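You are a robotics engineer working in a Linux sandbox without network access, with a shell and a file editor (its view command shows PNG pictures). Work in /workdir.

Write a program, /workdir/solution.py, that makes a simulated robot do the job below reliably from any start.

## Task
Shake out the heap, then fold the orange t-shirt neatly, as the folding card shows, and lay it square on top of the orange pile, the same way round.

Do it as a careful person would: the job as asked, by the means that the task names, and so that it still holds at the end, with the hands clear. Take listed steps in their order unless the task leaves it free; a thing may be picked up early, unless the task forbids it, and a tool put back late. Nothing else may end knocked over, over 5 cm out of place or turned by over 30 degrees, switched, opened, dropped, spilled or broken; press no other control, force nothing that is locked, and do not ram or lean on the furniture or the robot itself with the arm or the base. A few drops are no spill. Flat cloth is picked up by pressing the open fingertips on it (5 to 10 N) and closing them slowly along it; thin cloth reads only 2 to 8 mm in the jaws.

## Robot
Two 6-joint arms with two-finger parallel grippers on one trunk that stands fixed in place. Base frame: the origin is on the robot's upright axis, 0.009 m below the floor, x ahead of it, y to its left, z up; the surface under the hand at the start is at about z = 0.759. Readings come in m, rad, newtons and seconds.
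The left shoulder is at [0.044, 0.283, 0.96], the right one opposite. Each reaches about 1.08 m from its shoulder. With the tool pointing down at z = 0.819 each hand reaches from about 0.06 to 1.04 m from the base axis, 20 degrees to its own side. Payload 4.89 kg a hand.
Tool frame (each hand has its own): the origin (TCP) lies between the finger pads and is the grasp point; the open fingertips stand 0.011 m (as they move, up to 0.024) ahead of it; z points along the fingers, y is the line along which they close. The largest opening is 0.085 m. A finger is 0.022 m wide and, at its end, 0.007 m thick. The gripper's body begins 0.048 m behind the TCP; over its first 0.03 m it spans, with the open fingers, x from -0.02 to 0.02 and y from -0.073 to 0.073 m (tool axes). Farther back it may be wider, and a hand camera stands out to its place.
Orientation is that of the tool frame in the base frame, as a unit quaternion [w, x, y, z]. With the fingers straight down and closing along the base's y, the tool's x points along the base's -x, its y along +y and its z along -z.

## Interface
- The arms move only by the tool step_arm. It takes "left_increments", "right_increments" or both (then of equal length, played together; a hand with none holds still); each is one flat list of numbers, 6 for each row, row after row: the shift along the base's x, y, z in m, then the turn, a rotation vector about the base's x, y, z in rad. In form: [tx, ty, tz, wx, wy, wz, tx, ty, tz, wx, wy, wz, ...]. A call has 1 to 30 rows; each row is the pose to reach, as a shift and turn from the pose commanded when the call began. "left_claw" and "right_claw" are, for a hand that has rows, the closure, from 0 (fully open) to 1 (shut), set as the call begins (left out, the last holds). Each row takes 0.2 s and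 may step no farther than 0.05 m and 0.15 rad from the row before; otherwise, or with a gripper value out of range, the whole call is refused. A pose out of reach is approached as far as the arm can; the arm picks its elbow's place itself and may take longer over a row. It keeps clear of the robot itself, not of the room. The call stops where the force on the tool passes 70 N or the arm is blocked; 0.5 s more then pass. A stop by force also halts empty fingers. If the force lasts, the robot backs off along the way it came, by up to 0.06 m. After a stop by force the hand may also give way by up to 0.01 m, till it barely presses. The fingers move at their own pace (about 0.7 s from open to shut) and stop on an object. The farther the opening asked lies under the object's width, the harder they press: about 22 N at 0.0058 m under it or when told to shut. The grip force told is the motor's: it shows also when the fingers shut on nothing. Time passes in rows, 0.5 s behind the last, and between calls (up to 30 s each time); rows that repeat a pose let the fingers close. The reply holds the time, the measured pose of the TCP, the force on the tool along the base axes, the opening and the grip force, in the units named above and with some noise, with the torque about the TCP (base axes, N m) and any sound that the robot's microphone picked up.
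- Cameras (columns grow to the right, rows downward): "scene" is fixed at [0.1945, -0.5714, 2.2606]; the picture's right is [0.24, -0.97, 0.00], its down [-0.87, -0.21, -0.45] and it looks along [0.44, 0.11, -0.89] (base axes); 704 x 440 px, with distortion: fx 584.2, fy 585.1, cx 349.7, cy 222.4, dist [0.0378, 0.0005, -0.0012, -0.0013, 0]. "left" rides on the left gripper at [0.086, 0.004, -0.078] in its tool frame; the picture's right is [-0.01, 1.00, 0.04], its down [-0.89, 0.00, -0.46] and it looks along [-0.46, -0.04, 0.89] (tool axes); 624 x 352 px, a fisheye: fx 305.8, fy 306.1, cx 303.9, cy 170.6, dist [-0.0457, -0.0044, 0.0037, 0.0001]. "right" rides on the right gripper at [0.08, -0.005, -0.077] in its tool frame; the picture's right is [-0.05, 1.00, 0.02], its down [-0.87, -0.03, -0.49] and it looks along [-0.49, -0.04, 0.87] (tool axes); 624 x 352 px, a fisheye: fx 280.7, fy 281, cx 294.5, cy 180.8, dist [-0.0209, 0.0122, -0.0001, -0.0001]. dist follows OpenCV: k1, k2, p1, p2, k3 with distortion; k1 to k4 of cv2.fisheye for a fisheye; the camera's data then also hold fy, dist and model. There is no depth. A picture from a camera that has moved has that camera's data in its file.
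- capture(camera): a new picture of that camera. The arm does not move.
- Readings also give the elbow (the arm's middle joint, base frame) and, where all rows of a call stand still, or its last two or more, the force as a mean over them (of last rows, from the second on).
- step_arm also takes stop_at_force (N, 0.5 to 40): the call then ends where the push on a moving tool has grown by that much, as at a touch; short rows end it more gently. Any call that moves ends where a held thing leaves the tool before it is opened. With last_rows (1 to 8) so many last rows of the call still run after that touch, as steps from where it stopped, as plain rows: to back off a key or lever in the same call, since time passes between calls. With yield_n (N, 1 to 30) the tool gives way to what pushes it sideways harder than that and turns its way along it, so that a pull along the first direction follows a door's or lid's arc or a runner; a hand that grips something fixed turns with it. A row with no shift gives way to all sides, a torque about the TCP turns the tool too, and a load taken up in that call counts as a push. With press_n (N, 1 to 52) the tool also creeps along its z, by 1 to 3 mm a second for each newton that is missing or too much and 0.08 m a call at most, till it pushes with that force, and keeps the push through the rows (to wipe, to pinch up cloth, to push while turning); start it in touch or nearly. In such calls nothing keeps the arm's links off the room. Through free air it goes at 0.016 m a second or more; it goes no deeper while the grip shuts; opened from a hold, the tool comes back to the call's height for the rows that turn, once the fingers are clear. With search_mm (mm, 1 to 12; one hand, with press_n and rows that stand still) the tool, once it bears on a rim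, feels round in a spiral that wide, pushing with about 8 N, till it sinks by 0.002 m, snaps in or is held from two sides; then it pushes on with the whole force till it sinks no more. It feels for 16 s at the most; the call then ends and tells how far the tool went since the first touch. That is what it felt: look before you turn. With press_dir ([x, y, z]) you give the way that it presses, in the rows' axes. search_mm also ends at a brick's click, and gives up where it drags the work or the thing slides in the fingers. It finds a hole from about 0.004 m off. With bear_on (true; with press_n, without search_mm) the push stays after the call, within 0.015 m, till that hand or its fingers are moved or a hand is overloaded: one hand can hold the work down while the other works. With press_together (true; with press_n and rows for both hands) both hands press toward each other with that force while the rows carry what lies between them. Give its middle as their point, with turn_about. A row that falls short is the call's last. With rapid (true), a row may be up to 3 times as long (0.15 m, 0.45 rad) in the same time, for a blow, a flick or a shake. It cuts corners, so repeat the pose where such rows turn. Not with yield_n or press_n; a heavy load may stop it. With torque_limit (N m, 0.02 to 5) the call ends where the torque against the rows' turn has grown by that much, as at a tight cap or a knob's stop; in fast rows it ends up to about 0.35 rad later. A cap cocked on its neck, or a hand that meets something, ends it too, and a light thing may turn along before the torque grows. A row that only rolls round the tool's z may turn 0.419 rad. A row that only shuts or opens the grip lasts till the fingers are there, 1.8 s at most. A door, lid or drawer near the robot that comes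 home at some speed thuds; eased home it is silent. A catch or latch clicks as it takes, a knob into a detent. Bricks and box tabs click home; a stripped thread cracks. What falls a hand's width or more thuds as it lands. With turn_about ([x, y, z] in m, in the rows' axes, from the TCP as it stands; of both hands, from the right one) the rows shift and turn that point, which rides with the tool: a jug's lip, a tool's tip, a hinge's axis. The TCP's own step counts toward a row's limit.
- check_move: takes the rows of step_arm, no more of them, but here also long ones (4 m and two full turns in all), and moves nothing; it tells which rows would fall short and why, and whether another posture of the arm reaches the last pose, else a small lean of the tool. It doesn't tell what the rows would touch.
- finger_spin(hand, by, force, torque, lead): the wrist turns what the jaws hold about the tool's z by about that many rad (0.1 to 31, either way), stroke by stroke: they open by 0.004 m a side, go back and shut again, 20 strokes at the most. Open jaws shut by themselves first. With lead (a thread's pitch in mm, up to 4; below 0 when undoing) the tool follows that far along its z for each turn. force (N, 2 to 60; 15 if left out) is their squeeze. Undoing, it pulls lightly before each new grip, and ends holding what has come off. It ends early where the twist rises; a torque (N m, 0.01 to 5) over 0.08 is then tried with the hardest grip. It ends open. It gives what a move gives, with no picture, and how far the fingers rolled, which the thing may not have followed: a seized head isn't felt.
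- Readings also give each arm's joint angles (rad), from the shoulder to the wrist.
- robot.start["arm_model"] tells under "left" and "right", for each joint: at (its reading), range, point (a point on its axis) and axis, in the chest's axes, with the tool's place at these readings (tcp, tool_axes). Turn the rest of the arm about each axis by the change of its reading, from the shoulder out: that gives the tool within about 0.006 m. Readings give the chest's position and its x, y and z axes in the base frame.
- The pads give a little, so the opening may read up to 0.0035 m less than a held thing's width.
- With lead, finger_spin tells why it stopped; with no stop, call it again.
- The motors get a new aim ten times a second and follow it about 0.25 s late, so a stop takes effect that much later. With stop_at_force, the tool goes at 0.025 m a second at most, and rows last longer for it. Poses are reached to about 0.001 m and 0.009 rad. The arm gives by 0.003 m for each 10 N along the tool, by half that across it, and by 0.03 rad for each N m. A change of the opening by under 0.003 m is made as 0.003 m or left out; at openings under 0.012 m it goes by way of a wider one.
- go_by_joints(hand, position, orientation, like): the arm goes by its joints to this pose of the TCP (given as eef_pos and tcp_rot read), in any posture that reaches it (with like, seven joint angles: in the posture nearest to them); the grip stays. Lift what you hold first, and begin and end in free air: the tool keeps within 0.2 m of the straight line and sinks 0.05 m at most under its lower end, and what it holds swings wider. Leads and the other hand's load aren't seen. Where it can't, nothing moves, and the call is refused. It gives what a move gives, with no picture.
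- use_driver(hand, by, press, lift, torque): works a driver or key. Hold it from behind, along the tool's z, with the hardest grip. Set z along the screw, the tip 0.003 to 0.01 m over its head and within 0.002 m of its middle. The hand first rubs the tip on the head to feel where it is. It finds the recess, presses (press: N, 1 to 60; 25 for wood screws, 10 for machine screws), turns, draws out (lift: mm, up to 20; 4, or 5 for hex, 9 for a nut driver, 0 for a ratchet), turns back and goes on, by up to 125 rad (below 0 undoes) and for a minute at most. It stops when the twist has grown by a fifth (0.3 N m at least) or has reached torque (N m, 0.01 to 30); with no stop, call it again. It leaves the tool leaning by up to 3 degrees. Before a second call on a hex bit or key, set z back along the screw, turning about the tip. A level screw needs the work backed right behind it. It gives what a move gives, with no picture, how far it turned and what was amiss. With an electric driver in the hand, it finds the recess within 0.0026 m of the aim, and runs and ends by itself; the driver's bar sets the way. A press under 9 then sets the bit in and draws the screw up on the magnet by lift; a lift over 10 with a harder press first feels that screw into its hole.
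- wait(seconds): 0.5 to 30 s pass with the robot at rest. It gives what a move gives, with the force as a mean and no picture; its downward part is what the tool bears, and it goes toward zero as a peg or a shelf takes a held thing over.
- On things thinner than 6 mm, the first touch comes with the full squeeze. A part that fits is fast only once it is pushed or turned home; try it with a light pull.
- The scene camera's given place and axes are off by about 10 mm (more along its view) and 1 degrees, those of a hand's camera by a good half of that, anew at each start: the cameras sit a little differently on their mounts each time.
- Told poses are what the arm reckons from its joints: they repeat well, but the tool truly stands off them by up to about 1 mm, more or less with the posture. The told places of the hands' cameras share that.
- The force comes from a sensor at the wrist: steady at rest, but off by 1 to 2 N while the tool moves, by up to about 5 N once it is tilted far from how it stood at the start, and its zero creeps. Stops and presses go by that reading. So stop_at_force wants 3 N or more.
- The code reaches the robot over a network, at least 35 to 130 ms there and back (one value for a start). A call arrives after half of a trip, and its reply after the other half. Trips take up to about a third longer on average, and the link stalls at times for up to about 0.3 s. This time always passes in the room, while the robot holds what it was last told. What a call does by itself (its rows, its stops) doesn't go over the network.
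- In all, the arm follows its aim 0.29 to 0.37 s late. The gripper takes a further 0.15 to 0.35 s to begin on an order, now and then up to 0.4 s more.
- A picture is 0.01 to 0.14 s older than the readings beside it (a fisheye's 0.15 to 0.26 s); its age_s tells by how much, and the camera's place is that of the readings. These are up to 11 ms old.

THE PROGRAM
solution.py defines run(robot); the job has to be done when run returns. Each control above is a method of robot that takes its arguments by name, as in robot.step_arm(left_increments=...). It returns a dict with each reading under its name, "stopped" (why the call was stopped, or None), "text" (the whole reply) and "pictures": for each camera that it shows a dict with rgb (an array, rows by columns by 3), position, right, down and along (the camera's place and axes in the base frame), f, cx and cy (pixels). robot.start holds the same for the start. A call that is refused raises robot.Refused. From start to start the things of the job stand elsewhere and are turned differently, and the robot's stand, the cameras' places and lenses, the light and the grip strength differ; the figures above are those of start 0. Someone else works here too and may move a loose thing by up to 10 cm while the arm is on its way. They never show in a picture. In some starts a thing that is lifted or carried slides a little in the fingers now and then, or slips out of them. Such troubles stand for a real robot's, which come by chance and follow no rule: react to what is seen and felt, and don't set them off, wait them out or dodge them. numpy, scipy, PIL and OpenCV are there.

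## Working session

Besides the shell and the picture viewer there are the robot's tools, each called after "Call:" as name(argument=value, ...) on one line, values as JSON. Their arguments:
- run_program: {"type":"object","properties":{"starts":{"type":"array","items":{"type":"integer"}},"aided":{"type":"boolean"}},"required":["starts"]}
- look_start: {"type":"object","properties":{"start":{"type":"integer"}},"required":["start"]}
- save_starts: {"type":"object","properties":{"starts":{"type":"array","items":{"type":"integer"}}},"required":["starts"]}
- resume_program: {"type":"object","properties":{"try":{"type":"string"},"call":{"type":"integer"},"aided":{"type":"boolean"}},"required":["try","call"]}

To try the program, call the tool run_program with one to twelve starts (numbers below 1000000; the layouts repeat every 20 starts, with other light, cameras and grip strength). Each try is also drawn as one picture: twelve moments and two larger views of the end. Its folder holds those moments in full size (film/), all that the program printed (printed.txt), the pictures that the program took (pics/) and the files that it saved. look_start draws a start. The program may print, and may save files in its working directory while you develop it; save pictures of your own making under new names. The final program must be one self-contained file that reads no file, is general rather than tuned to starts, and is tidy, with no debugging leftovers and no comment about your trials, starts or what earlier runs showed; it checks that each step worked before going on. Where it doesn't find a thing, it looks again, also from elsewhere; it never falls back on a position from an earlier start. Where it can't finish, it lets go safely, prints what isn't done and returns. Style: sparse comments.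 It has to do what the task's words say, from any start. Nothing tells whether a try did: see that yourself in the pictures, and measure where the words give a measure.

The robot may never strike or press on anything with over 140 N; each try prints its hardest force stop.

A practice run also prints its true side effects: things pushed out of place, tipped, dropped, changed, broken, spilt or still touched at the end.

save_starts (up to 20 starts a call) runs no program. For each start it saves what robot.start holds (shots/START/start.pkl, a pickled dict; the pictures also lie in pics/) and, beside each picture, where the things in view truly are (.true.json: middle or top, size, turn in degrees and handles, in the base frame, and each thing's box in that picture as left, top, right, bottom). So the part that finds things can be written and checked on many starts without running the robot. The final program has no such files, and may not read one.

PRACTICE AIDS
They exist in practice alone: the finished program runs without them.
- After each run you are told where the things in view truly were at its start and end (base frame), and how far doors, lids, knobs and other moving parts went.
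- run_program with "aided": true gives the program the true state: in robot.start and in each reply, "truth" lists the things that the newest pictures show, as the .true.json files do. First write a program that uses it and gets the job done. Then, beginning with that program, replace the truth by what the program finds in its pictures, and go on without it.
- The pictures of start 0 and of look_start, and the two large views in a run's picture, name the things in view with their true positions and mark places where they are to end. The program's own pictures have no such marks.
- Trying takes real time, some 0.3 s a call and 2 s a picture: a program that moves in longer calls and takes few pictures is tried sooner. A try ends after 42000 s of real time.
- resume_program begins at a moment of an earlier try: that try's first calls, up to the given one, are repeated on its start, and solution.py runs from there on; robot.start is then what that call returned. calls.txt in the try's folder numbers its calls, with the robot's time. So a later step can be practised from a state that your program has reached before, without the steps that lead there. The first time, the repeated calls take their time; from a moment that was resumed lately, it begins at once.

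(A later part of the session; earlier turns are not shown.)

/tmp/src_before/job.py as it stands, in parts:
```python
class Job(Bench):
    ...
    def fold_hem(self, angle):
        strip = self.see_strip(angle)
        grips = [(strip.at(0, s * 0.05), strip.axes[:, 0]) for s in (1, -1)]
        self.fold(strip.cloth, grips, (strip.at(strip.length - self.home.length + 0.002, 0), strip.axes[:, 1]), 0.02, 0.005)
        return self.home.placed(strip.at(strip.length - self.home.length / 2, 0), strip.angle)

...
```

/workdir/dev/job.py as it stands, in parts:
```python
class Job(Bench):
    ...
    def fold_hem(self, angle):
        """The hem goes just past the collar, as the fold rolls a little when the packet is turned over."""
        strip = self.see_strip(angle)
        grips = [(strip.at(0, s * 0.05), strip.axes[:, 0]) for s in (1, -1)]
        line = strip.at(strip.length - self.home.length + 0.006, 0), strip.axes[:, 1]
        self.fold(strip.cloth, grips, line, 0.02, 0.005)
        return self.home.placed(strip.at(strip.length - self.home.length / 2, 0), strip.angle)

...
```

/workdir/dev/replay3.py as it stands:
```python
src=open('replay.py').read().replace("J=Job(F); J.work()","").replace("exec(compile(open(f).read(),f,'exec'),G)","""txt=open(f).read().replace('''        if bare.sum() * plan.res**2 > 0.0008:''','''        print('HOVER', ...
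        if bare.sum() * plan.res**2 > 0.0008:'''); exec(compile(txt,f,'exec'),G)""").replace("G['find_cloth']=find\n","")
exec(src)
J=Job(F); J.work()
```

View /workdir/pics/a.png

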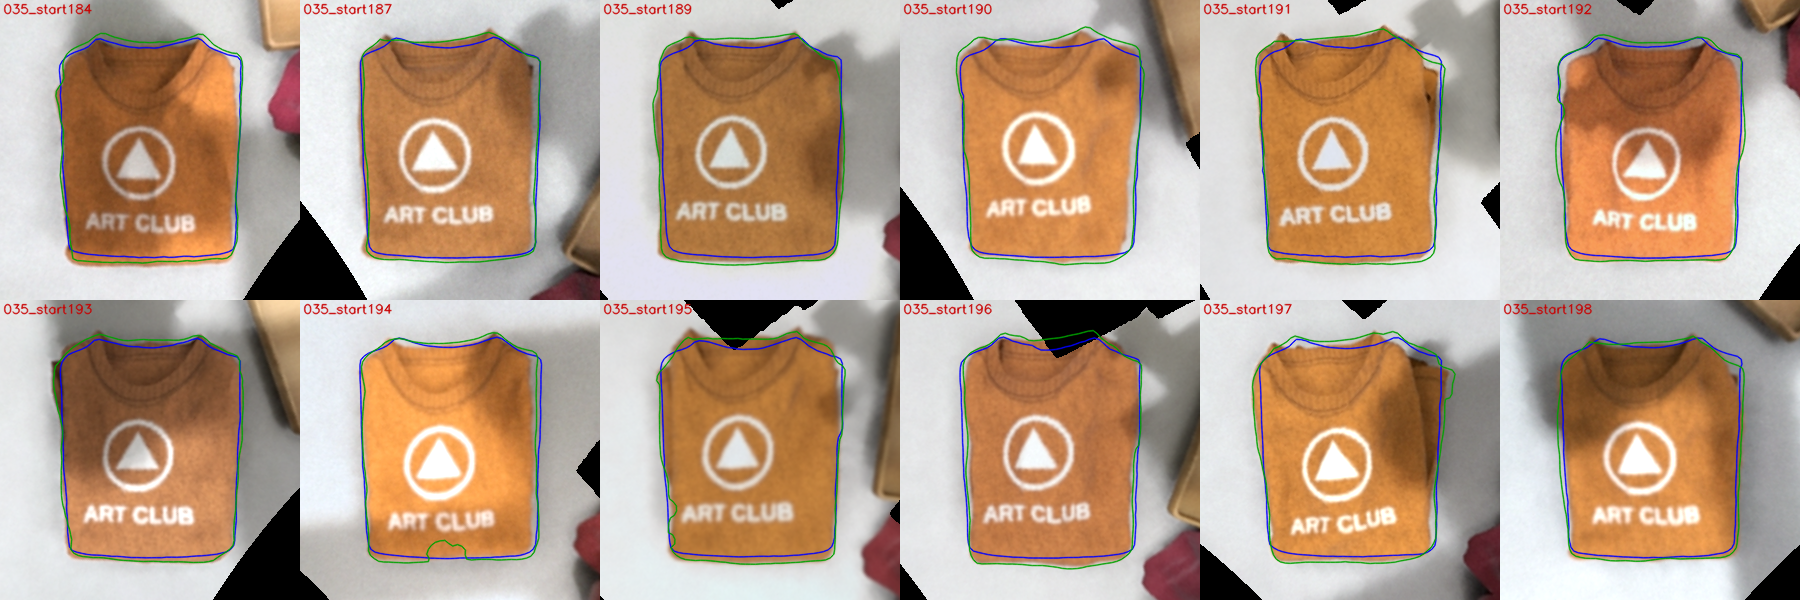

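View /workdir/runs/035_start190/film.png

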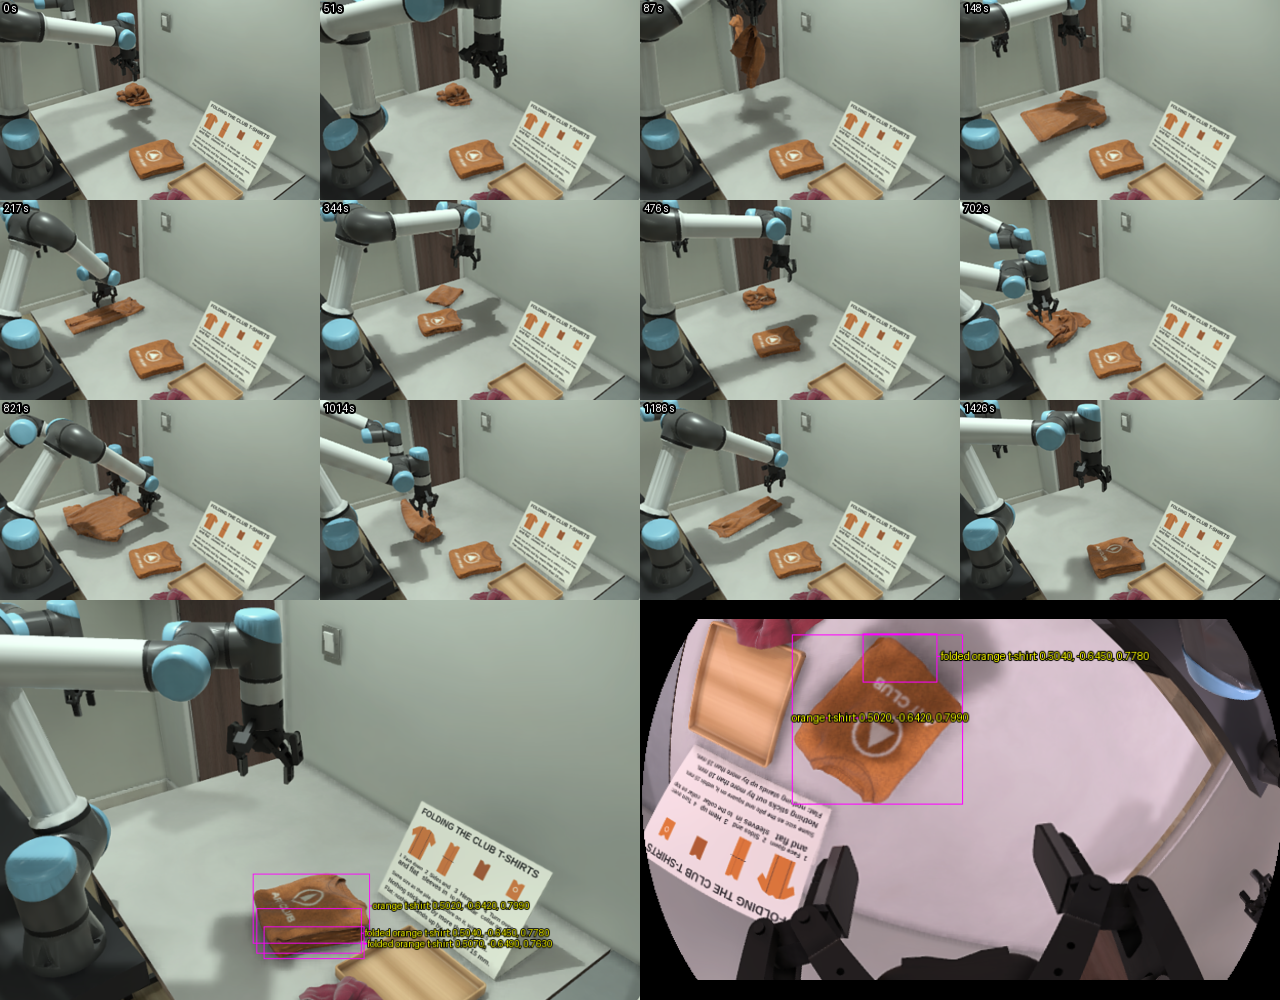

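```bash
cd /workdir/dev && python3 ev2.py 035_start190 && cp ../pics/a.png ../pics/c.png; python3 ev2.py 035_start197; (timeout 400 python3 replay3.py 035_start190 > /tmp/r190.txt 2>&1 & timeout 400 python3 replay3.py 035_start197 > /tmp/r197.txt 2>&1; wait); for k in 190 197; do echo == $k; grep -v "HOVER.*\[0.0, 0.0" /tmp/r$k.txt; done
```

```text
017_right.png 5 pile [ 0.507 -0.65 ] -0.32 [0.202 0.176] 0.007 0.994
029_right.png 5 pile [ 0.506 -0.649] -0.32 [0.202 0.175] 0.008 0.996
058_right.png 5 pile [ 0.507 -0.648] -0.33 [0.202 0.175] 0.007 0.996
175_right.png 5 packet [ 0.661 -0.201] -0.15 [0.203 0.155] 0.003 1.013
186_right.png 5 pile [ 0.506 -0.648] -0.32 [0.201 0.176] 0.008 0.997
211_right.png 5 packet [ 0.748 -0.069] 0.42 [0.201 0.158] 0.004 1.014
223_right.png 5 pile [ 0.548 -0.306] -0.34 [0.203 0.165] 0.008 1.009
251_right.png 5 packet [ 0.54  -0.304] -0.32 [0.212 0.171] 0.007 1.002
263_right.png 5 packet [ 0.54  -0.304] -0.32 [0.213 0.172] 0.007 0.993
288_right.png 5 pile [ 0.539 -0.302] -0.35 [0.194 0.16 ] 0.006 1.003
303_right.png 5 pile [ 0.516 -0.49 ] -0.36 [0.194 0.159] 0.007 1.002
317_right.png 5 pile [ 0.5   -0.647] -0.38 [0.193 0.161] 0.008 1.0
685_right.png 5 packet [ 0.435 -0.209] 0.21 [0.197 0.153] 0.006 1.006
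696_right.png 5 pile [ 0.5   -0.647] -0.38 [0.194 0.16 ] 0.007 1.001
718_right.png 5 packet [ 0.749 -0.071] 0.34 [0.198 0.153] 0.007 1.003
730_right.png 5 pile [ 0.548 -0.304] -0.33 [0.193 0.161] 0.008 1.001
756_right.png 5 pile [ 0.548 -0.304] -0.32 [0.218 0.173] 0.012 1.019
771_right.png 5 pile [ 0.523 -0.492] -0.36 [0.22  0.172] 0.011 1.01
785_right.png 5 pile [ 0.504 -0.644] -0.36 [0.22  0.171] 0.011 1.012
017_right.png 5 pile [ 0.443 -0.617] 0.54 [0.212 0.169] 0.007 0.998
029_right.png 5 pile [ 0.441 -0.61 ] 0.54 [0.208 0.173] 0.007 0.996
058_right.png 5 pile [ 0.442 -0.61 ] 0.53 [0.207 0.172] 0.006 0.993
236_right.png 5 packet [ 0.684 -0.167] -0.06 [0.209 0.154] 0.006 1.022
247_right.png 5 pile [ 0.442 -0.61 ] 0.54 [0.208 0.173] 0.006 0.994
273_right.png 5 packet [ 0.798 -0.116] -0.77 [0.154 0.211] 0.005 1.01
284_right.png 5 pile [ 0.49  -0.209] -0.34 [0.208 0.169] 0.007 0.996
311_right.png 5 pile [ 0.489 -0.207] -0.31 [0.218 0.181] 0.012 1.001
326_right.png 5 pile [ 0.419 -0.427] 0.09 [0.218 0.173] 0.019 1.014
341_right.png 5 pile [ 0.438 -0.609] 0.47 [0.218 0.18 ] 0.012 0.991
== 190
box [ 0.506 -0.648] [0.2   0.174] 0.007 0.994
box [ 0.509 -0.647] [0.212 0.175] 0.006 0.999
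box [ 0.664 -0.197] [0.21  0.161] 0.004 1.012
box [ 0.509 -0.648] [0.211 0.176] 0.007 0.997
box [ 0.748 -0.073] [0.21  0.161] 0.005 1.015
box [ 0.551 -0.304] [0.211 0.17 ] 0.008 1.004
  diverged /244_right.png right 0.016
box [ 0.543 -0.302] [0.214 0.17 ] 0.008 1.007
TROUBLE ('the t-shirt does not lie square on the pile',) ['<module>', 'work', 'check_stack']
box [ 0.543 -0.302] [0.215 0.172] 0.007 1.0
  diverged s/272_left.png left 0.016
box [ 0.541 -0.301] [0.209 0.173] 0.007 0.998
box [ 0.517 -0.489] [0.209 0.166] 0.008 1.009
box [ 0.501 -0.647] [0.21  0.167] 0.007 1.005
HOVER lift [4.5, 1.6, 0.3, 0.0, 0.0] [ 0.693 -0.102]
  diverged /365_right.png right 0.033
  diverged s/382_left.png left 0.018
== 197
box [ 0.441 -0.61 ] [0.208 0.173] 0.007 0.996
box [ 0.446 -0.612] [0.211 0.175] 0.007 0.993
far look [ 0.917 -0.111  1.135  0.34   0.     0.   ] [0.372 0.134] 0.015
box [ 0.687 -0.166] [0.214 0.158] 0.007 1.015
box [ 0.447 -0.613] [0.212 0.175] 0.008 0.996
  diverged /255_right.png left 0.003
  diverged /271_right.png right 0.201
  diverged /273_right.png right 0.017
  diverged /275_right.png right 0.166
```

View /workdir/pics/c.png

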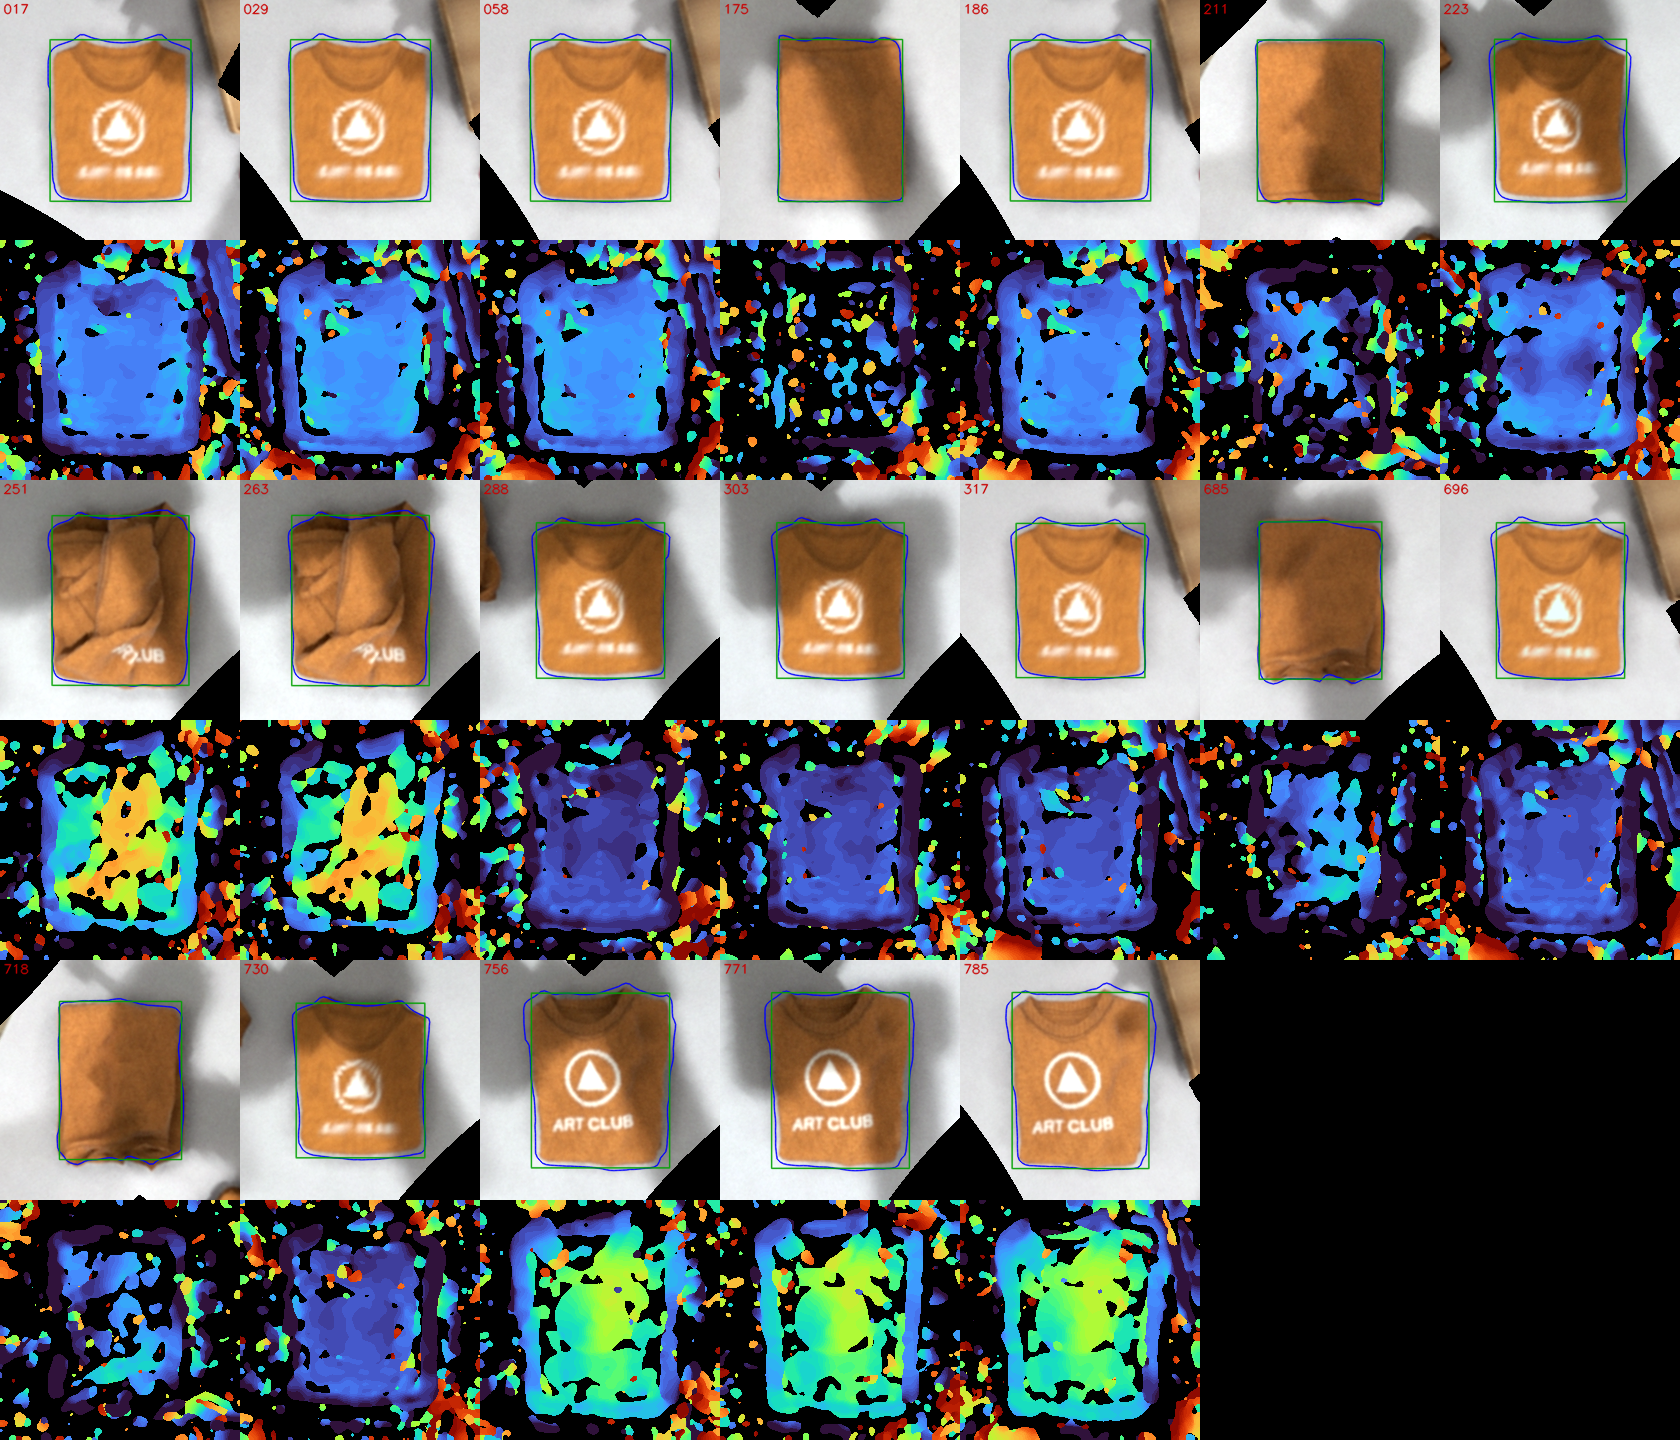

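View /workdir/pics/a.png

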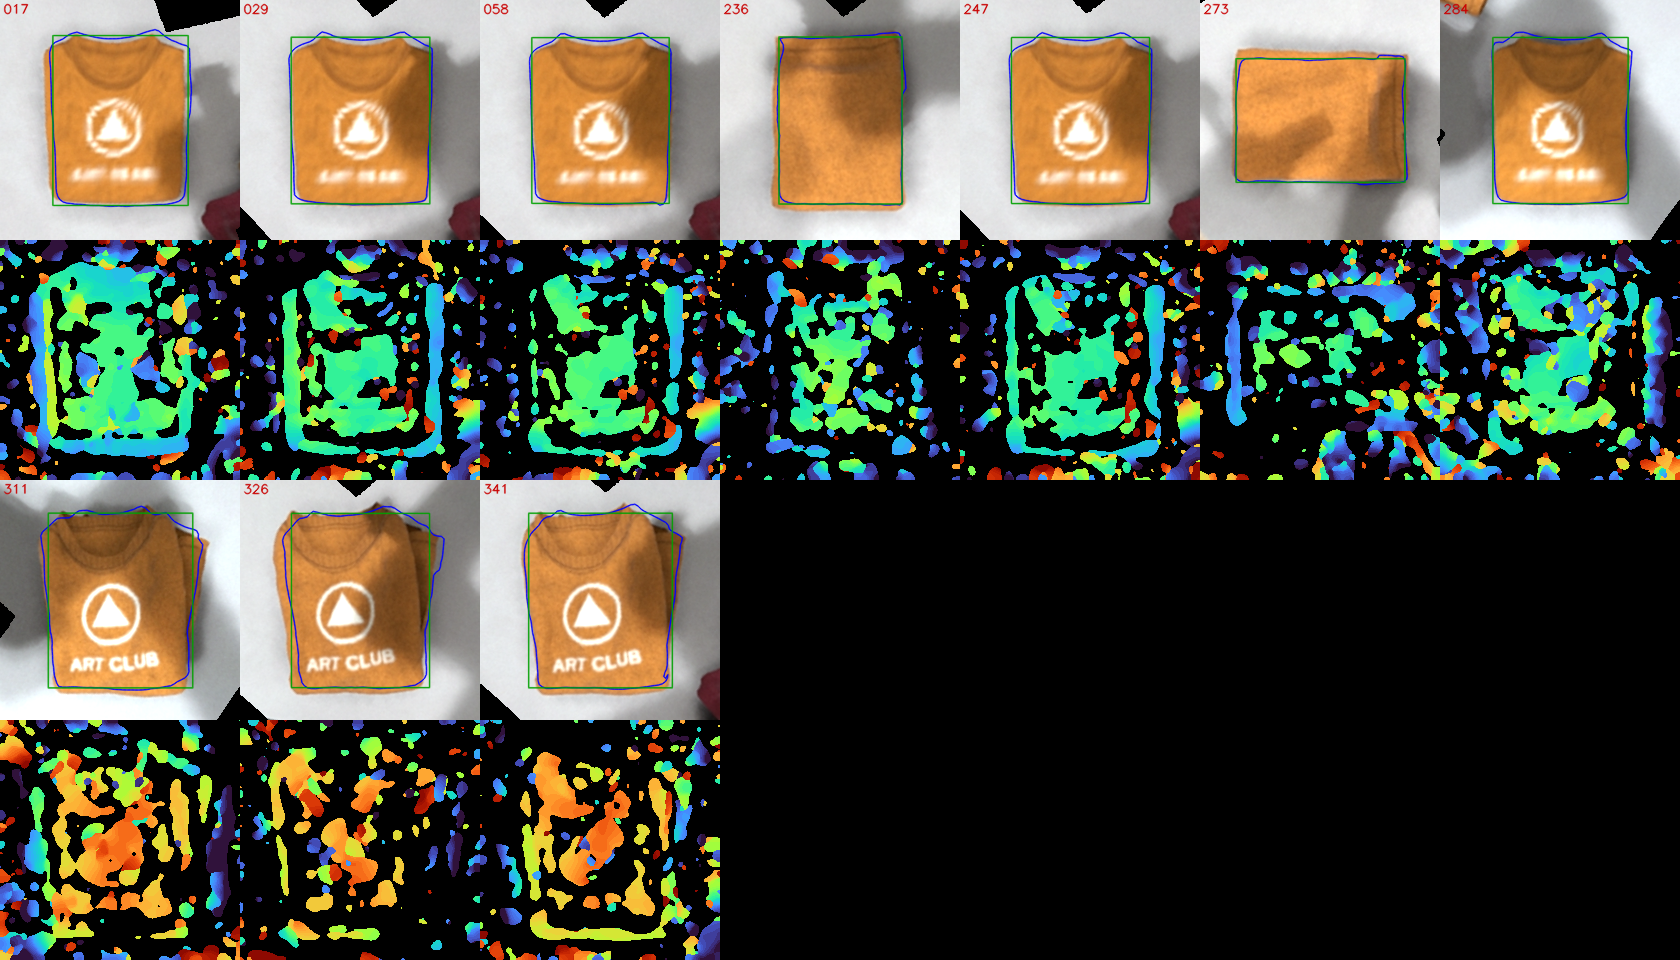

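```bash
cd /workdir/dev && python3 - <<'E'
s=open('job.py').read()
s=s.replace('''        """The hem goes just past the collar, as the fold rolls a little when the packet is turned over."""
''','').replace("self.home.length + 0.006, 0)","self.home.length + 0.002, 0)")
open('job.py','w').write(s)
E
python3 tidy.py; diff tidy_c.txt ../solution.py && echo "solution.py is version C"; ls ../runs | sed 's/.*start//' | sort -n | uniq | tail -30 | tr '\n' ' '
```

```text
1579 lines; 0 over 120
solution.py is version C
162 163 164 165 166 167 168 169 170 171 172 173 174 175 176 177 178 179 184 187 189 190 191 192 193 194 195 196 197 198 
```

Call:
run_program(starts=[180,181,182,183,185,186,188,199,204,207,210,217])

```text
start 180: the program ran to its end; ended at 428 s after 234 calls; force stops 0; side effects: none; picture: runs/037_start180/film.png
truly, at the start (base frame, m): orange t-shirt middle [0.8, -0.05, 0.791], its own corners (two of the hem, then the upper outer ends) [[0.872, -0.017, 0.761], [0.807, -0.051, 0.761], [0.718, 0.024, 0.76], [0.879, -0.102, 0.76]], the middle of its top edge [0.713, -0.06, 0.764], 20% lying open; folded orange t-shirt middle [0.644, -0.574, 0.789]; folded orange t-shirt middle [0.644, -0.574, 0.769]
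truly, at the end (base frame, m): orange t-shirt middle [0.639, -0.563, 0.806], its own corners (two of the hem, then the upper outer ends) [[0.723, -0.628, 0.804], [0.668, -0.655, 0.803], [0.704, -0.548, 0.804], [0.619, -0.635, 0.814]], the middle of its top edge [0.721, -0.642, 0.801], 26% lying open; folded orange t-shirt middle [0.642, -0.568, 0.785]; folded orange t-shirt middle [0.644, -0.571, 0.768]
truly, parts that move: light switch rocker turns from -7 (shut) to 7 (open) degrees: 7 at the start, 7 to 7 on the way, 7 at the end; door lever turns from 0 (shut) to 40 (open) degrees: -0 at the start, -0 to -0 on the way, -0 at the end
Done: the t-shirt lies folded on the orange pile.

start 181: the program ran to its end; ended at 393 s after 218 calls; force stops 0; side effects: none; picture: runs/037_start181/film.png
truly, at the start (base frame, m): orange t-shirt middle [0.742, 0.011, 0.79], its own corners (two of the hem, then the upper outer ends) [[0.82, -0.002, 0.76], [0.748, 0.006, 0.76], [0.716, 0.118, 0.759], [0.778, -0.076, 0.759]], the middle of its top edge [0.666, 0.052, 0.763], 20% lying open; door lever middle [1.049, 0.416, 1.029], turned to -0.0 degrees (shut 0.0, open 40.0)
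truly, at the end (base frame, m): orange t-shirt middle [0.427, -0.503, 0.804], its own corners (two of the hem, then the upper outer ends) [[0.523, -0.48, 0.81], [0.533, -0.534, 0.802], [0.447, -0.459, 0.801], [0.447, -0.559, 0.803]], the middle of its top edge [0.539, -0.493, 0.803], 26% lying open; folded orange t-shirt middle [0.441, -0.501, 0.784]; folded orange t-shirt middle [0.442, -0.502, 0.767]
truly, parts that move: door lever turns from 0 (shut) to 40 (open) degrees: -0 at the start, -0 to -0 on the way, -0 at the end; light switch rocker turns from -7 (shut) to 7 (open) degrees: 7 at the start, 7 to 7 on the way, 7 at the end
Done: the t-shirt lies folded on the orange pile.

start 182: the program ran to its end; ended at 451 s after 245 calls; force stops 0; side effects: none; picture: runs/037_start182/film.png
truly, at the start (base frame, m): orange t-shirt middle [0.776, -0.144, 0.781], its own corners (two of the hem, then the upper outer ends) [[0.855, -0.15, 0.751], [0.782, -0.148, 0.75], [0.74, -0.039, 0.75], [0.82, -0.227, 0.75]], the middle of its top edge [0.696, -0.11, 0.754], 21% lying open; light switch rocker middle [1.002, -0.14, 1.192], turned to 7.0 degrees (shut -7.0, open 7.0); folded orange t-shirt middle [0.554, -0.668, 0.779]
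truly, at the end (base frame, m): orange t-shirt middle [0.539, -0.65, 0.798], its own corners (two of the hem, then the upper outer ends) [[0.63, -0.678, 0.794], [0.589, -0.715, 0.792], [0.582, -0.619, 0.795], [0.531, -0.722, 0.805]], the middle of its top edge [0.638, -0.716, 0.791], 27% lying open; folded orange t-shirt middle [0.549, -0.658, 0.776]; folded orange t-shirt middle [0.551, -0.66, 0.758]
truly, parts that move: light switch rocker turns from -7 (shut) to 7 (open) degrees: 7 at the start, 7 to 7 on the way, 7 at the end; door lever turns from 0 (shut) to 40 (open) degrees: -0 at the start, -0 to -0 on the way, -0 at the end
Done: the t-shirt lies folded on the orange pile.

start 183: the program ran to its end; ended at 455 s after 242 calls; force stops 0; side effects: none; picture: runs/037_start183/film.png
truly, at the start (base frame, m): orange t-shirt middle [0.722, 0.014, 0.785], its own corners (two of the hem, then the upper outer ends) [[0.801, 0.004, 0.755], [0.728, 0.009, 0.755], [0.692, 0.12, 0.755], [0.762, -0.072, 0.755]], the middle of its top edge [0.644, 0.051, 0.759], 20% lying open; door lever middle [1.015, 0.405, 1.024], turned to -0.0 degrees (shut 0.0, open 40.0); light switch rocker middle [1.013, -0.008, 1.196], turned to 7.0 degrees (shut -7.0, open 7.0)
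truly, at the end (base frame, m): orange t-shirt middle [0.495, -0.574, 0.801], its own corners (two of the hem, then the upper outer ends) [[0.557, -0.497, 0.801], [0.579, -0.568, 0.8], [0.514, -0.523, 0.8], [0.559, -0.631, 0.812]], the middle of its top edge [0.61, -0.527, 0.795], 28% lying open; folded orange t-shirt middle [0.502, -0.572, 0.78]; folded orange t-shirt middle [0.503, -0.573, 0.762]
truly, parts that move: door lever turns from 0 (shut) to 40 (open) degrees: -0 at the start, -0 to -0 on the way, -0 at the end; light switch rocker turns from -7 (shut) to 7 (open) degrees: 7 at the start, 7 to 7 on the way, 7 at the end
Done: the t-shirt lies folded on the orange pile.

start 185: the program ran to its end; ended at 416 s after 235 calls; force stops 0; side effects: none; picture: runs/037_start185/film.png
truly, at the start (base frame, m): orange t-shirt middle [0.744, -0.053, 0.784], its own corners (two of the hem, then the upper outer ends) [[0.822, -0.07, 0.754], [0.75, -0.058, 0.754], [0.723, 0.055, 0.753], [0.776, -0.142, 0.753]], the middle of its top edge [0.67, -0.008, 0.757], 21% lying open; door lever middle [1.027, 0.368, 1.023], turned to -0.0 degrees (shut 0.0, open 40.0)
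truly, at the end (base frame, m): orange t-shirt middle [0.432, -0.605, 0.8], its own corners (two of the hem, then the upper outer ends) [[0.512, -0.575, 0.804], [0.522, -0.617, 0.805], [0.456, -0.556, 0.798], [0.48, -0.659, 0.806]], the middle of its top edge [0.552, -0.583, 0.795], 26% lying open; folded orange t-shirt middle [0.441, -0.601, 0.779]; folded orange t-shirt middle [0.441, -0.603, 0.761]
truly, parts that move: door lever turns from 0 (shut) to 40 (open) degrees: -0 at the start, -0 to -0 on the way, -0 at the end; light switch rocker turns from -7 (shut) to 7 (open) degrees: 7 at the start, 7 to 7 on the way, 7 at the end
Done: the t-shirt lies folded on the orange pile.

start 186: the program ran to its end; ended at 439 s after 236 calls; force stops 0; side effects: none; picture: runs/037_start186/film.png
truly, at the start (base frame, m): orange t-shirt middle [0.809, -0.059, 0.774], its own corners (two of the hem, then the upper outer ends) [[0.887, -0.049, 0.743], [0.816, -0.062, 0.743], [0.753, 0.036, 0.743], [0.869, -0.132, 0.743]], the middle of its top edge [0.724, -0.042, 0.747], 21% lying open
truly, at the end (base frame, m): orange t-shirt middle [0.435, -0.618, 0.79], its own corners (two of the hem, then the upper outer ends) [[0.529, -0.576, 0.788], [0.531, -0.647, 0.795], [0.464, -0.564, 0.789], [0.479, -0.678, 0.793]], the middle of its top edge [0.544, -0.591, 0.784], 26% lying open; folded orange t-shirt middle [0.441, -0.618, 0.769]; folded orange t-shirt middle [0.441, -0.619, 0.751]
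truly, parts that move: light switch rocker turns from -7 (shut) to 7 (open) degrees: 7 at the start, 7 to 7 on the way, 7 at the end
Done: the t-shirt lies folded on the orange pile.

start 188: the program ran to its end; ended at 1177 s after 628 calls; force stops 0; side effects: none; picture: runs/037_start188/film.png
truly, at the start (base frame, m): orange t-shirt middle [0.706, 0.231, 0.79], its own corners (two of the hem, then the upper outer ends) [[0.785, 0.223, 0.759], [0.712, 0.227, 0.759], [0.673, 0.337, 0.759], [0.748, 0.147, 0.759]], the middle of its top edge [0.627, 0.267, 0.763], 20% lying open; folded orange t-shirt middle [0.417, -0.383, 0.788]
truly, at the end (base frame, m): orange t-shirt middle [0.397, -0.387, 0.805], its own corners (two of the hem, then the upper outer ends) [[0.468, -0.32, 0.805], [0.502, -0.395, 0.8], [0.396, -0.335, 0.799], [0.44, -0.366, 0.812]], the middle of its top edge [0.503, -0.345, 0.8], 27% lying open; folded orange t-shirt middle [0.411, -0.379, 0.784]; folded orange t-shirt middle [0.412, -0.381, 0.767]; red drape middle [0.399, -0.644, 0.777], its own corners [[0.367, -0.629, 0.759], [0.322, -0.698, 0.775], [0.474, -0.701, 0.759], [0.42, -0.555, 0.759]], 28% lying open
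truly, parts that move: light switch rocker turns from -7 (shut) to 7 (open) degrees: 7 at the start, 7 to 7 on the way, 7 at the end; door lever turns from 0 (shut) to 40 (open) degrees: -0 at the start, -0 to -0 on the way, -0 at the end
Done: the t-shirt lies folded on the orange pile.

start 199: the program ran to its end; ended at 453 s after 237 calls; force stops 0; side effects: none; picture: runs/037_start199/film.png
truly, at the start (base frame, m): orange t-shirt middle [0.73, 0.12, 0.788], its own corners (two of the hem, then the upper outer ends) [[0.81, 0.117, 0.758], [0.737, 0.116, 0.758], [0.691, 0.223, 0.758], [0.777, 0.038, 0.758]], the middle of its top edge [0.649, 0.151, 0.762], 21% lying open
truly, at the end (base frame, m): orange t-shirt middle [0.41, -0.519, 0.804], its own corners (two of the hem, then the upper outer ends) [[0.49, -0.503, 0.81], [0.489, -0.556, 0.8], [0.44, -0.471, 0.8], [0.451, -0.591, 0.815]], the middle of its top edge [0.534, -0.514, 0.799], 26% lying open; folded orange t-shirt middle [0.426, -0.524, 0.783]; folded orange t-shirt middle [0.427, -0.526, 0.765]
truly, parts that move: light switch rocker turns from -7 (shut) to 7 (open) degrees: 7 at the start, 7 to 7 on the way, 7 at the end; door lever turns from 0 (shut) to 40 (open) degrees: -0 at the start, -0 to -0 on the way, -0 at the end
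Done: the t-shirt lies folded on the orange pile.

start 204: the program ran to its end; ended at 418 s after 225 calls; force stops 0; side effects: none; picture: runs/037_start204/film.png
truly, at the start (base frame, m): orange t-shirt middle [0.737, 0.188, 0.773], its own corners (two of the hem, then the upper outer ends) [[0.816, 0.179, 0.743], [0.743, 0.183, 0.743], [0.705, 0.294, 0.743], [0.778, 0.103, 0.743]], the middle of its top edge [0.658, 0.225, 0.747], 20% lying open
truly, at the end (base frame, m): orange t-shirt middle [0.375, -0.428, 0.789], its own corners (two of the hem, then the upper outer ends) [[0.465, -0.422, 0.785], [0.468, -0.46, 0.789], [0.406, -0.379, 0.784], [0.417, -0.48, 0.795]], the middle of its top edge [0.492, -0.444, 0.784], 25% lying open; folded orange t-shirt middle [0.391, -0.434, 0.769]; folded orange t-shirt middle [0.391, -0.435, 0.75]
truly, parts that move: light switch rocker turns from -7 (shut) to 7 (open) degrees: 7 at the start, 7 to 7 on the way, 7 at the end; door lever turns from 0 (shut) to 40 (open) degrees: -0 at the start, -0 to -0 on the way, -0 at the end
Done: the t-shirt lies folded on the orange pile.

start 207: the program ran to its end; ended at 493 s after 251 calls; force stops 0; side effects: none; picture: runs/037_start207/film.png
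truly, at the start (base frame, m): orange t-shirt middle [0.863, -0.165, 0.772], its own corners (two of the hem, then the upper outer ends) [[0.939, -0.19, 0.741], [0.869, -0.171, 0.741], [0.855, -0.055, 0.741], [0.885, -0.257, 0.741]], the middle of its top edge [0.794, -0.112, 0.745], 20% lying open
truly, at the end (base frame, m): orange t-shirt middle [0.57, -0.696, 0.787], its own corners (two of the hem, then the upper outer ends) [[0.642, -0.634, 0.789], [0.666, -0.677, 0.789], [0.585, -0.633, 0.785], [0.641, -0.725, 0.791]], the middle of its top edge [0.675, -0.64, 0.783], 28% lying open; folded orange t-shirt middle [0.582, -0.69, 0.767]; folded orange t-shirt middle [0.582, -0.691, 0.749]
truly, parts that move: light switch rocker turns from -7 (shut) to 7 (open) degrees: 7 at the start, 7 to 7 on the way, 7 at the end; door lever turns from 0 (shut) to 40 (open) degrees: -0 at the start, -0 to -0 on the way, -0 at the end
Done: the t-shirt lies folded on the orange pile.

start 210: the program ran to its end; ended at 468 s after 247 calls; force stops 0; side effects: none; picture: runs/037_start210/film.png
truly, at the start (base frame, m): orange t-shirt middle [0.773, -0.133, 0.787], its own corners (two of the hem, then the upper outer ends) [[0.849, -0.158, 0.757], [0.778, -0.139, 0.757], [0.765, -0.023, 0.757], [0.795, -0.224, 0.757]], the middle of its top edge [0.704, -0.08, 0.761], 21% lying open; folded orange t-shirt middle [0.512, -0.65, 0.786]
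truly, at the end (base frame, m): orange t-shirt middle [0.497, -0.636, 0.802], its own corners (two of the hem, then the upper outer ends) [[0.597, -0.652, 0.806], [0.574, -0.693, 0.802], [0.539, -0.594, 0.795], [0.51, -0.706, 0.803]], the middle of its top edge [0.612, -0.667, 0.798], 26% lying open; folded orange t-shirt middle [0.513, -0.645, 0.782]; folded orange t-shirt middle [0.513, -0.647, 0.764]
truly, parts that move: light switch rocker turns from -7 (shut) to 7 (open) degrees: 7 at the start, 7 to 7 on the way, 7 at the end; door lever turns from 0 (shut) to 40 (open) degrees: -0 at the start, -0 to -0 on the way, -0 at the end
Done: the t-shirt lies folded on the orange pile.

start 217: the program ran to its end; ended at 458 s after 247 calls; force stops 0; side effects: none; picture: runs/037_start217/film.png
truly, at the start (base frame, m): orange t-shirt middle [0.859, -0.137, 0.785], its own corners (two of the hem, then the upper outer ends) [[0.938, -0.139, 0.755], [0.865, -0.141, 0.755], [0.817, -0.035, 0.755], [0.907, -0.218, 0.755]], the middle of its top edge [0.777, -0.108, 0.759], 21% lying open
truly, at the end (base frame, m): orange t-shirt middle [0.435, -0.613, 0.802], its own corners (two of the hem, then the upper outer ends) [[0.498, -0.543, 0.798], [0.526, -0.605, 0.793], [0.433, -0.551, 0.794], [0.488, -0.643, 0.807]], the middle of its top edge [0.535, -0.56, 0.796], 26% lying open; folded orange t-shirt middle [0.449, -0.61, 0.78]; folded orange t-shirt middle [0.45, -0.611, 0.762]
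truly, parts that move: light switch rocker turns from -7 (shut) to 7 (open) degrees: 7 at the start, 7 to 7 on the way, 7 at the end; door lever turns from 0 (shut) to 40 (open) degrees: -0 at the start, -0 to -0 on the way, -0 at the end
Done: the t-shirt lies folded on the orange pile.
```

Call:
save_starts(starts=[188])

```text
shots/188: start.pkl, pics/000_scene.true.json, pics/000_right.true.json, pics/000_left.true.json
```

```bash
cd /workdir/dev && python3 ev2.py 037_start188 && cp ../pics/a.png ../pics/c.png; python3 ev3.py $(cd ../runs; ls -d 037_*); python3 ev.py $(cd ../runs; ls -d 037_*)
```

```text
016_right.png 5 pile [ 0.417 -0.382] 0.39 [0.211 0.166] 0.005 0.991
028_right.png 5 pile [ 0.416 -0.38 ] 0.39 [0.208 0.164] 0.008 1.003
058_right.png 5 pile [ 0.416 -0.38 ] 0.38 [0.208 0.165] 0.008 1.0
174_right.png 3 packet [ 0.664 -0.003] -0.09 [0.211 0.176] 0.005 1.009
181_right.png 5 pile [ 0.416 -0.38 ] 0.38 [0.208 0.165] 0.008 1.002
213_right.png 5 pile [0.489 0.086] 0.09 [0.205 0.166] 0.008 1.005
240_right.png 5 pile [0.488 0.091] 0.12 [0.215 0.18 ] 0.012 1.022
252_right.png 5 pile [0.487 0.092] 0.12 [0.214 0.179] 0.011 1.026
290_right.png 5 pile [0.524 0.088] 0.06 [0.274 0.169] 0.071 0.953
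306_right.png 5 pile [ 0.452 -0.16 ] 0.33 [0.208 0.156] 0.011 1.007
321_right.png 5 pile [ 0.444 -0.366] 0.55 [0.205 0.157] 0.012 1.01
332_right.png 5 pile [ 0.444 -0.365] 0.55 [0.204 0.158] 0.012 1.008
346_right.png 5 pile [ 0.409 -0.383] 0.43 [0.201 0.161] 0.009 1.0
568_right.png 5 packet [ 0.652 -0.02 ] -0.21 [0.204 0.165] 0.004 1.005
579_right.png 5 pile [ 0.409 -0.382] 0.43 [0.199 0.161] 0.009 1.001
609_right.png 5 pile [0.487 0.089] 0.08 [0.204 0.165] 0.006 0.996
635_right.png 5 pile [0.483 0.087] 0.06 [0.214 0.175] 0.006 1.001
650_right.png 5 pile [ 0.447 -0.16 ] 0.32 [0.218 0.164] 0.01 1.009
664_right.png 5 pile [ 0.436 -0.368] 0.5 [0.219 0.165] 0.01 1.01
679_right.png 5 pile [ 0.406 -0.381] 0.4 [0.218 0.166] 0.008 1.01
run  packet pile stack | print-foot(pile) grew, print-collar grew | foot over, collar over, print aside
037_start180 [214 204 219  69  12   3   6   9   4]
037_start181 [214 214 218  77  -2   6   6  -2  -2]
037_start182 [212 209 223  73  13   1   7   7   6]
037_start183 [ 207  211  212   78    0    2 -184  148  326]
037_start185 [210 215 230  78   8   7   3  12   4]
037_start186 [211 213 220  76   4   3   1   6   3]
037_start188 [210 211 222  78   4   7  10   2  -6]
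037_start199 [207 214 228  77   6   8  11   4   8]
037_start204 [201 213 222  78   3   6   9   0   3]
037_start207 [210 213 226  78  11   2   7   6   3]
037_start210 [201 210 226  75   7  10  11   5  11]
037_start217 [203 213 218  80   8  -3   5  -1   7]
mean [208.3 211.6 222.   76.3   6.2   4.3  -9.   16.3  30.5] 
sd [ 4.4  2.7  4.8  2.8  4.5  3.4 52.7 39.9 89.3] 
max [214.1 214.6 229.6  79.7  13.3   9.7  11.3 148.1 326.3]
037_start180 pile [210, 175] stack [217, 179] extent grew [7, 9] moved 3 turned 1 print off [-2, 9] top 5/50/98% [23, 33, 43]
037_start181 pile [210, 176] stack [217, 177] extent grew [7, 0] moved 4 turned -1 print off [-5, 6] top 5/50/98% [22, 30, 52]
037_start182 pile [213, 175] stack [220, 177] extent grew [6, 2] moved 9 turned 0 print off [5, 5] top 5/50/98% [20, 30, 36]
037_start183 pile [212, 175] stack [229, 176] extent grew [17, 10] moved 7 turned -6 print off [7, 10] top 5/50/98% [22, 30, 36]
037_start185 pile [212, 176] stack [228, 172] extent grew [15, -2] moved 8 turned -3 print off [3, 8] top 5/50/98% [23, 29, 37]
037_start186 pile [212, 177] stack [221, 171] extent grew [11, 0] moved 7 turned -2 print off [3, 8] top 5/50/98% [17, 29, 37]
037_start188 pile [210, 177] stack [220, 177] extent grew [8, 4] moved 9 turned 1 print off [0, -4] top 5/50/98% [21, 29, 41]
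037_start199 pile [211, 176] stack [228, 174] extent grew [17, 3] moved 8 turned -1 print off [-1, 8] top 5/50/98% [21, 29, 37]
037_start204 pile [210, 175] stack [222, 169] extent grew [11, -4] moved 6 turned -1 print off [0, 3] top 5/50/98% [19, 29, 39]
037_start207 pile [211, 176] stack [226, 177] extent grew [11, 3] moved 4 turned -2 print off [4, 5] top 5/50/98% [22, 28, 34]
037_start210 pile [211, 175] stack [226, 172] extent grew [12, 4] moved 6 turned -1 print off [0, 10] top 5/50/98% [25, 33, 41]
037_start217 pile [213, 175] stack [221, 172] extent grew [9, 3] moved 5 turned -2 print off [7, 6] top 5/50/98% [21, 27, 41]
```

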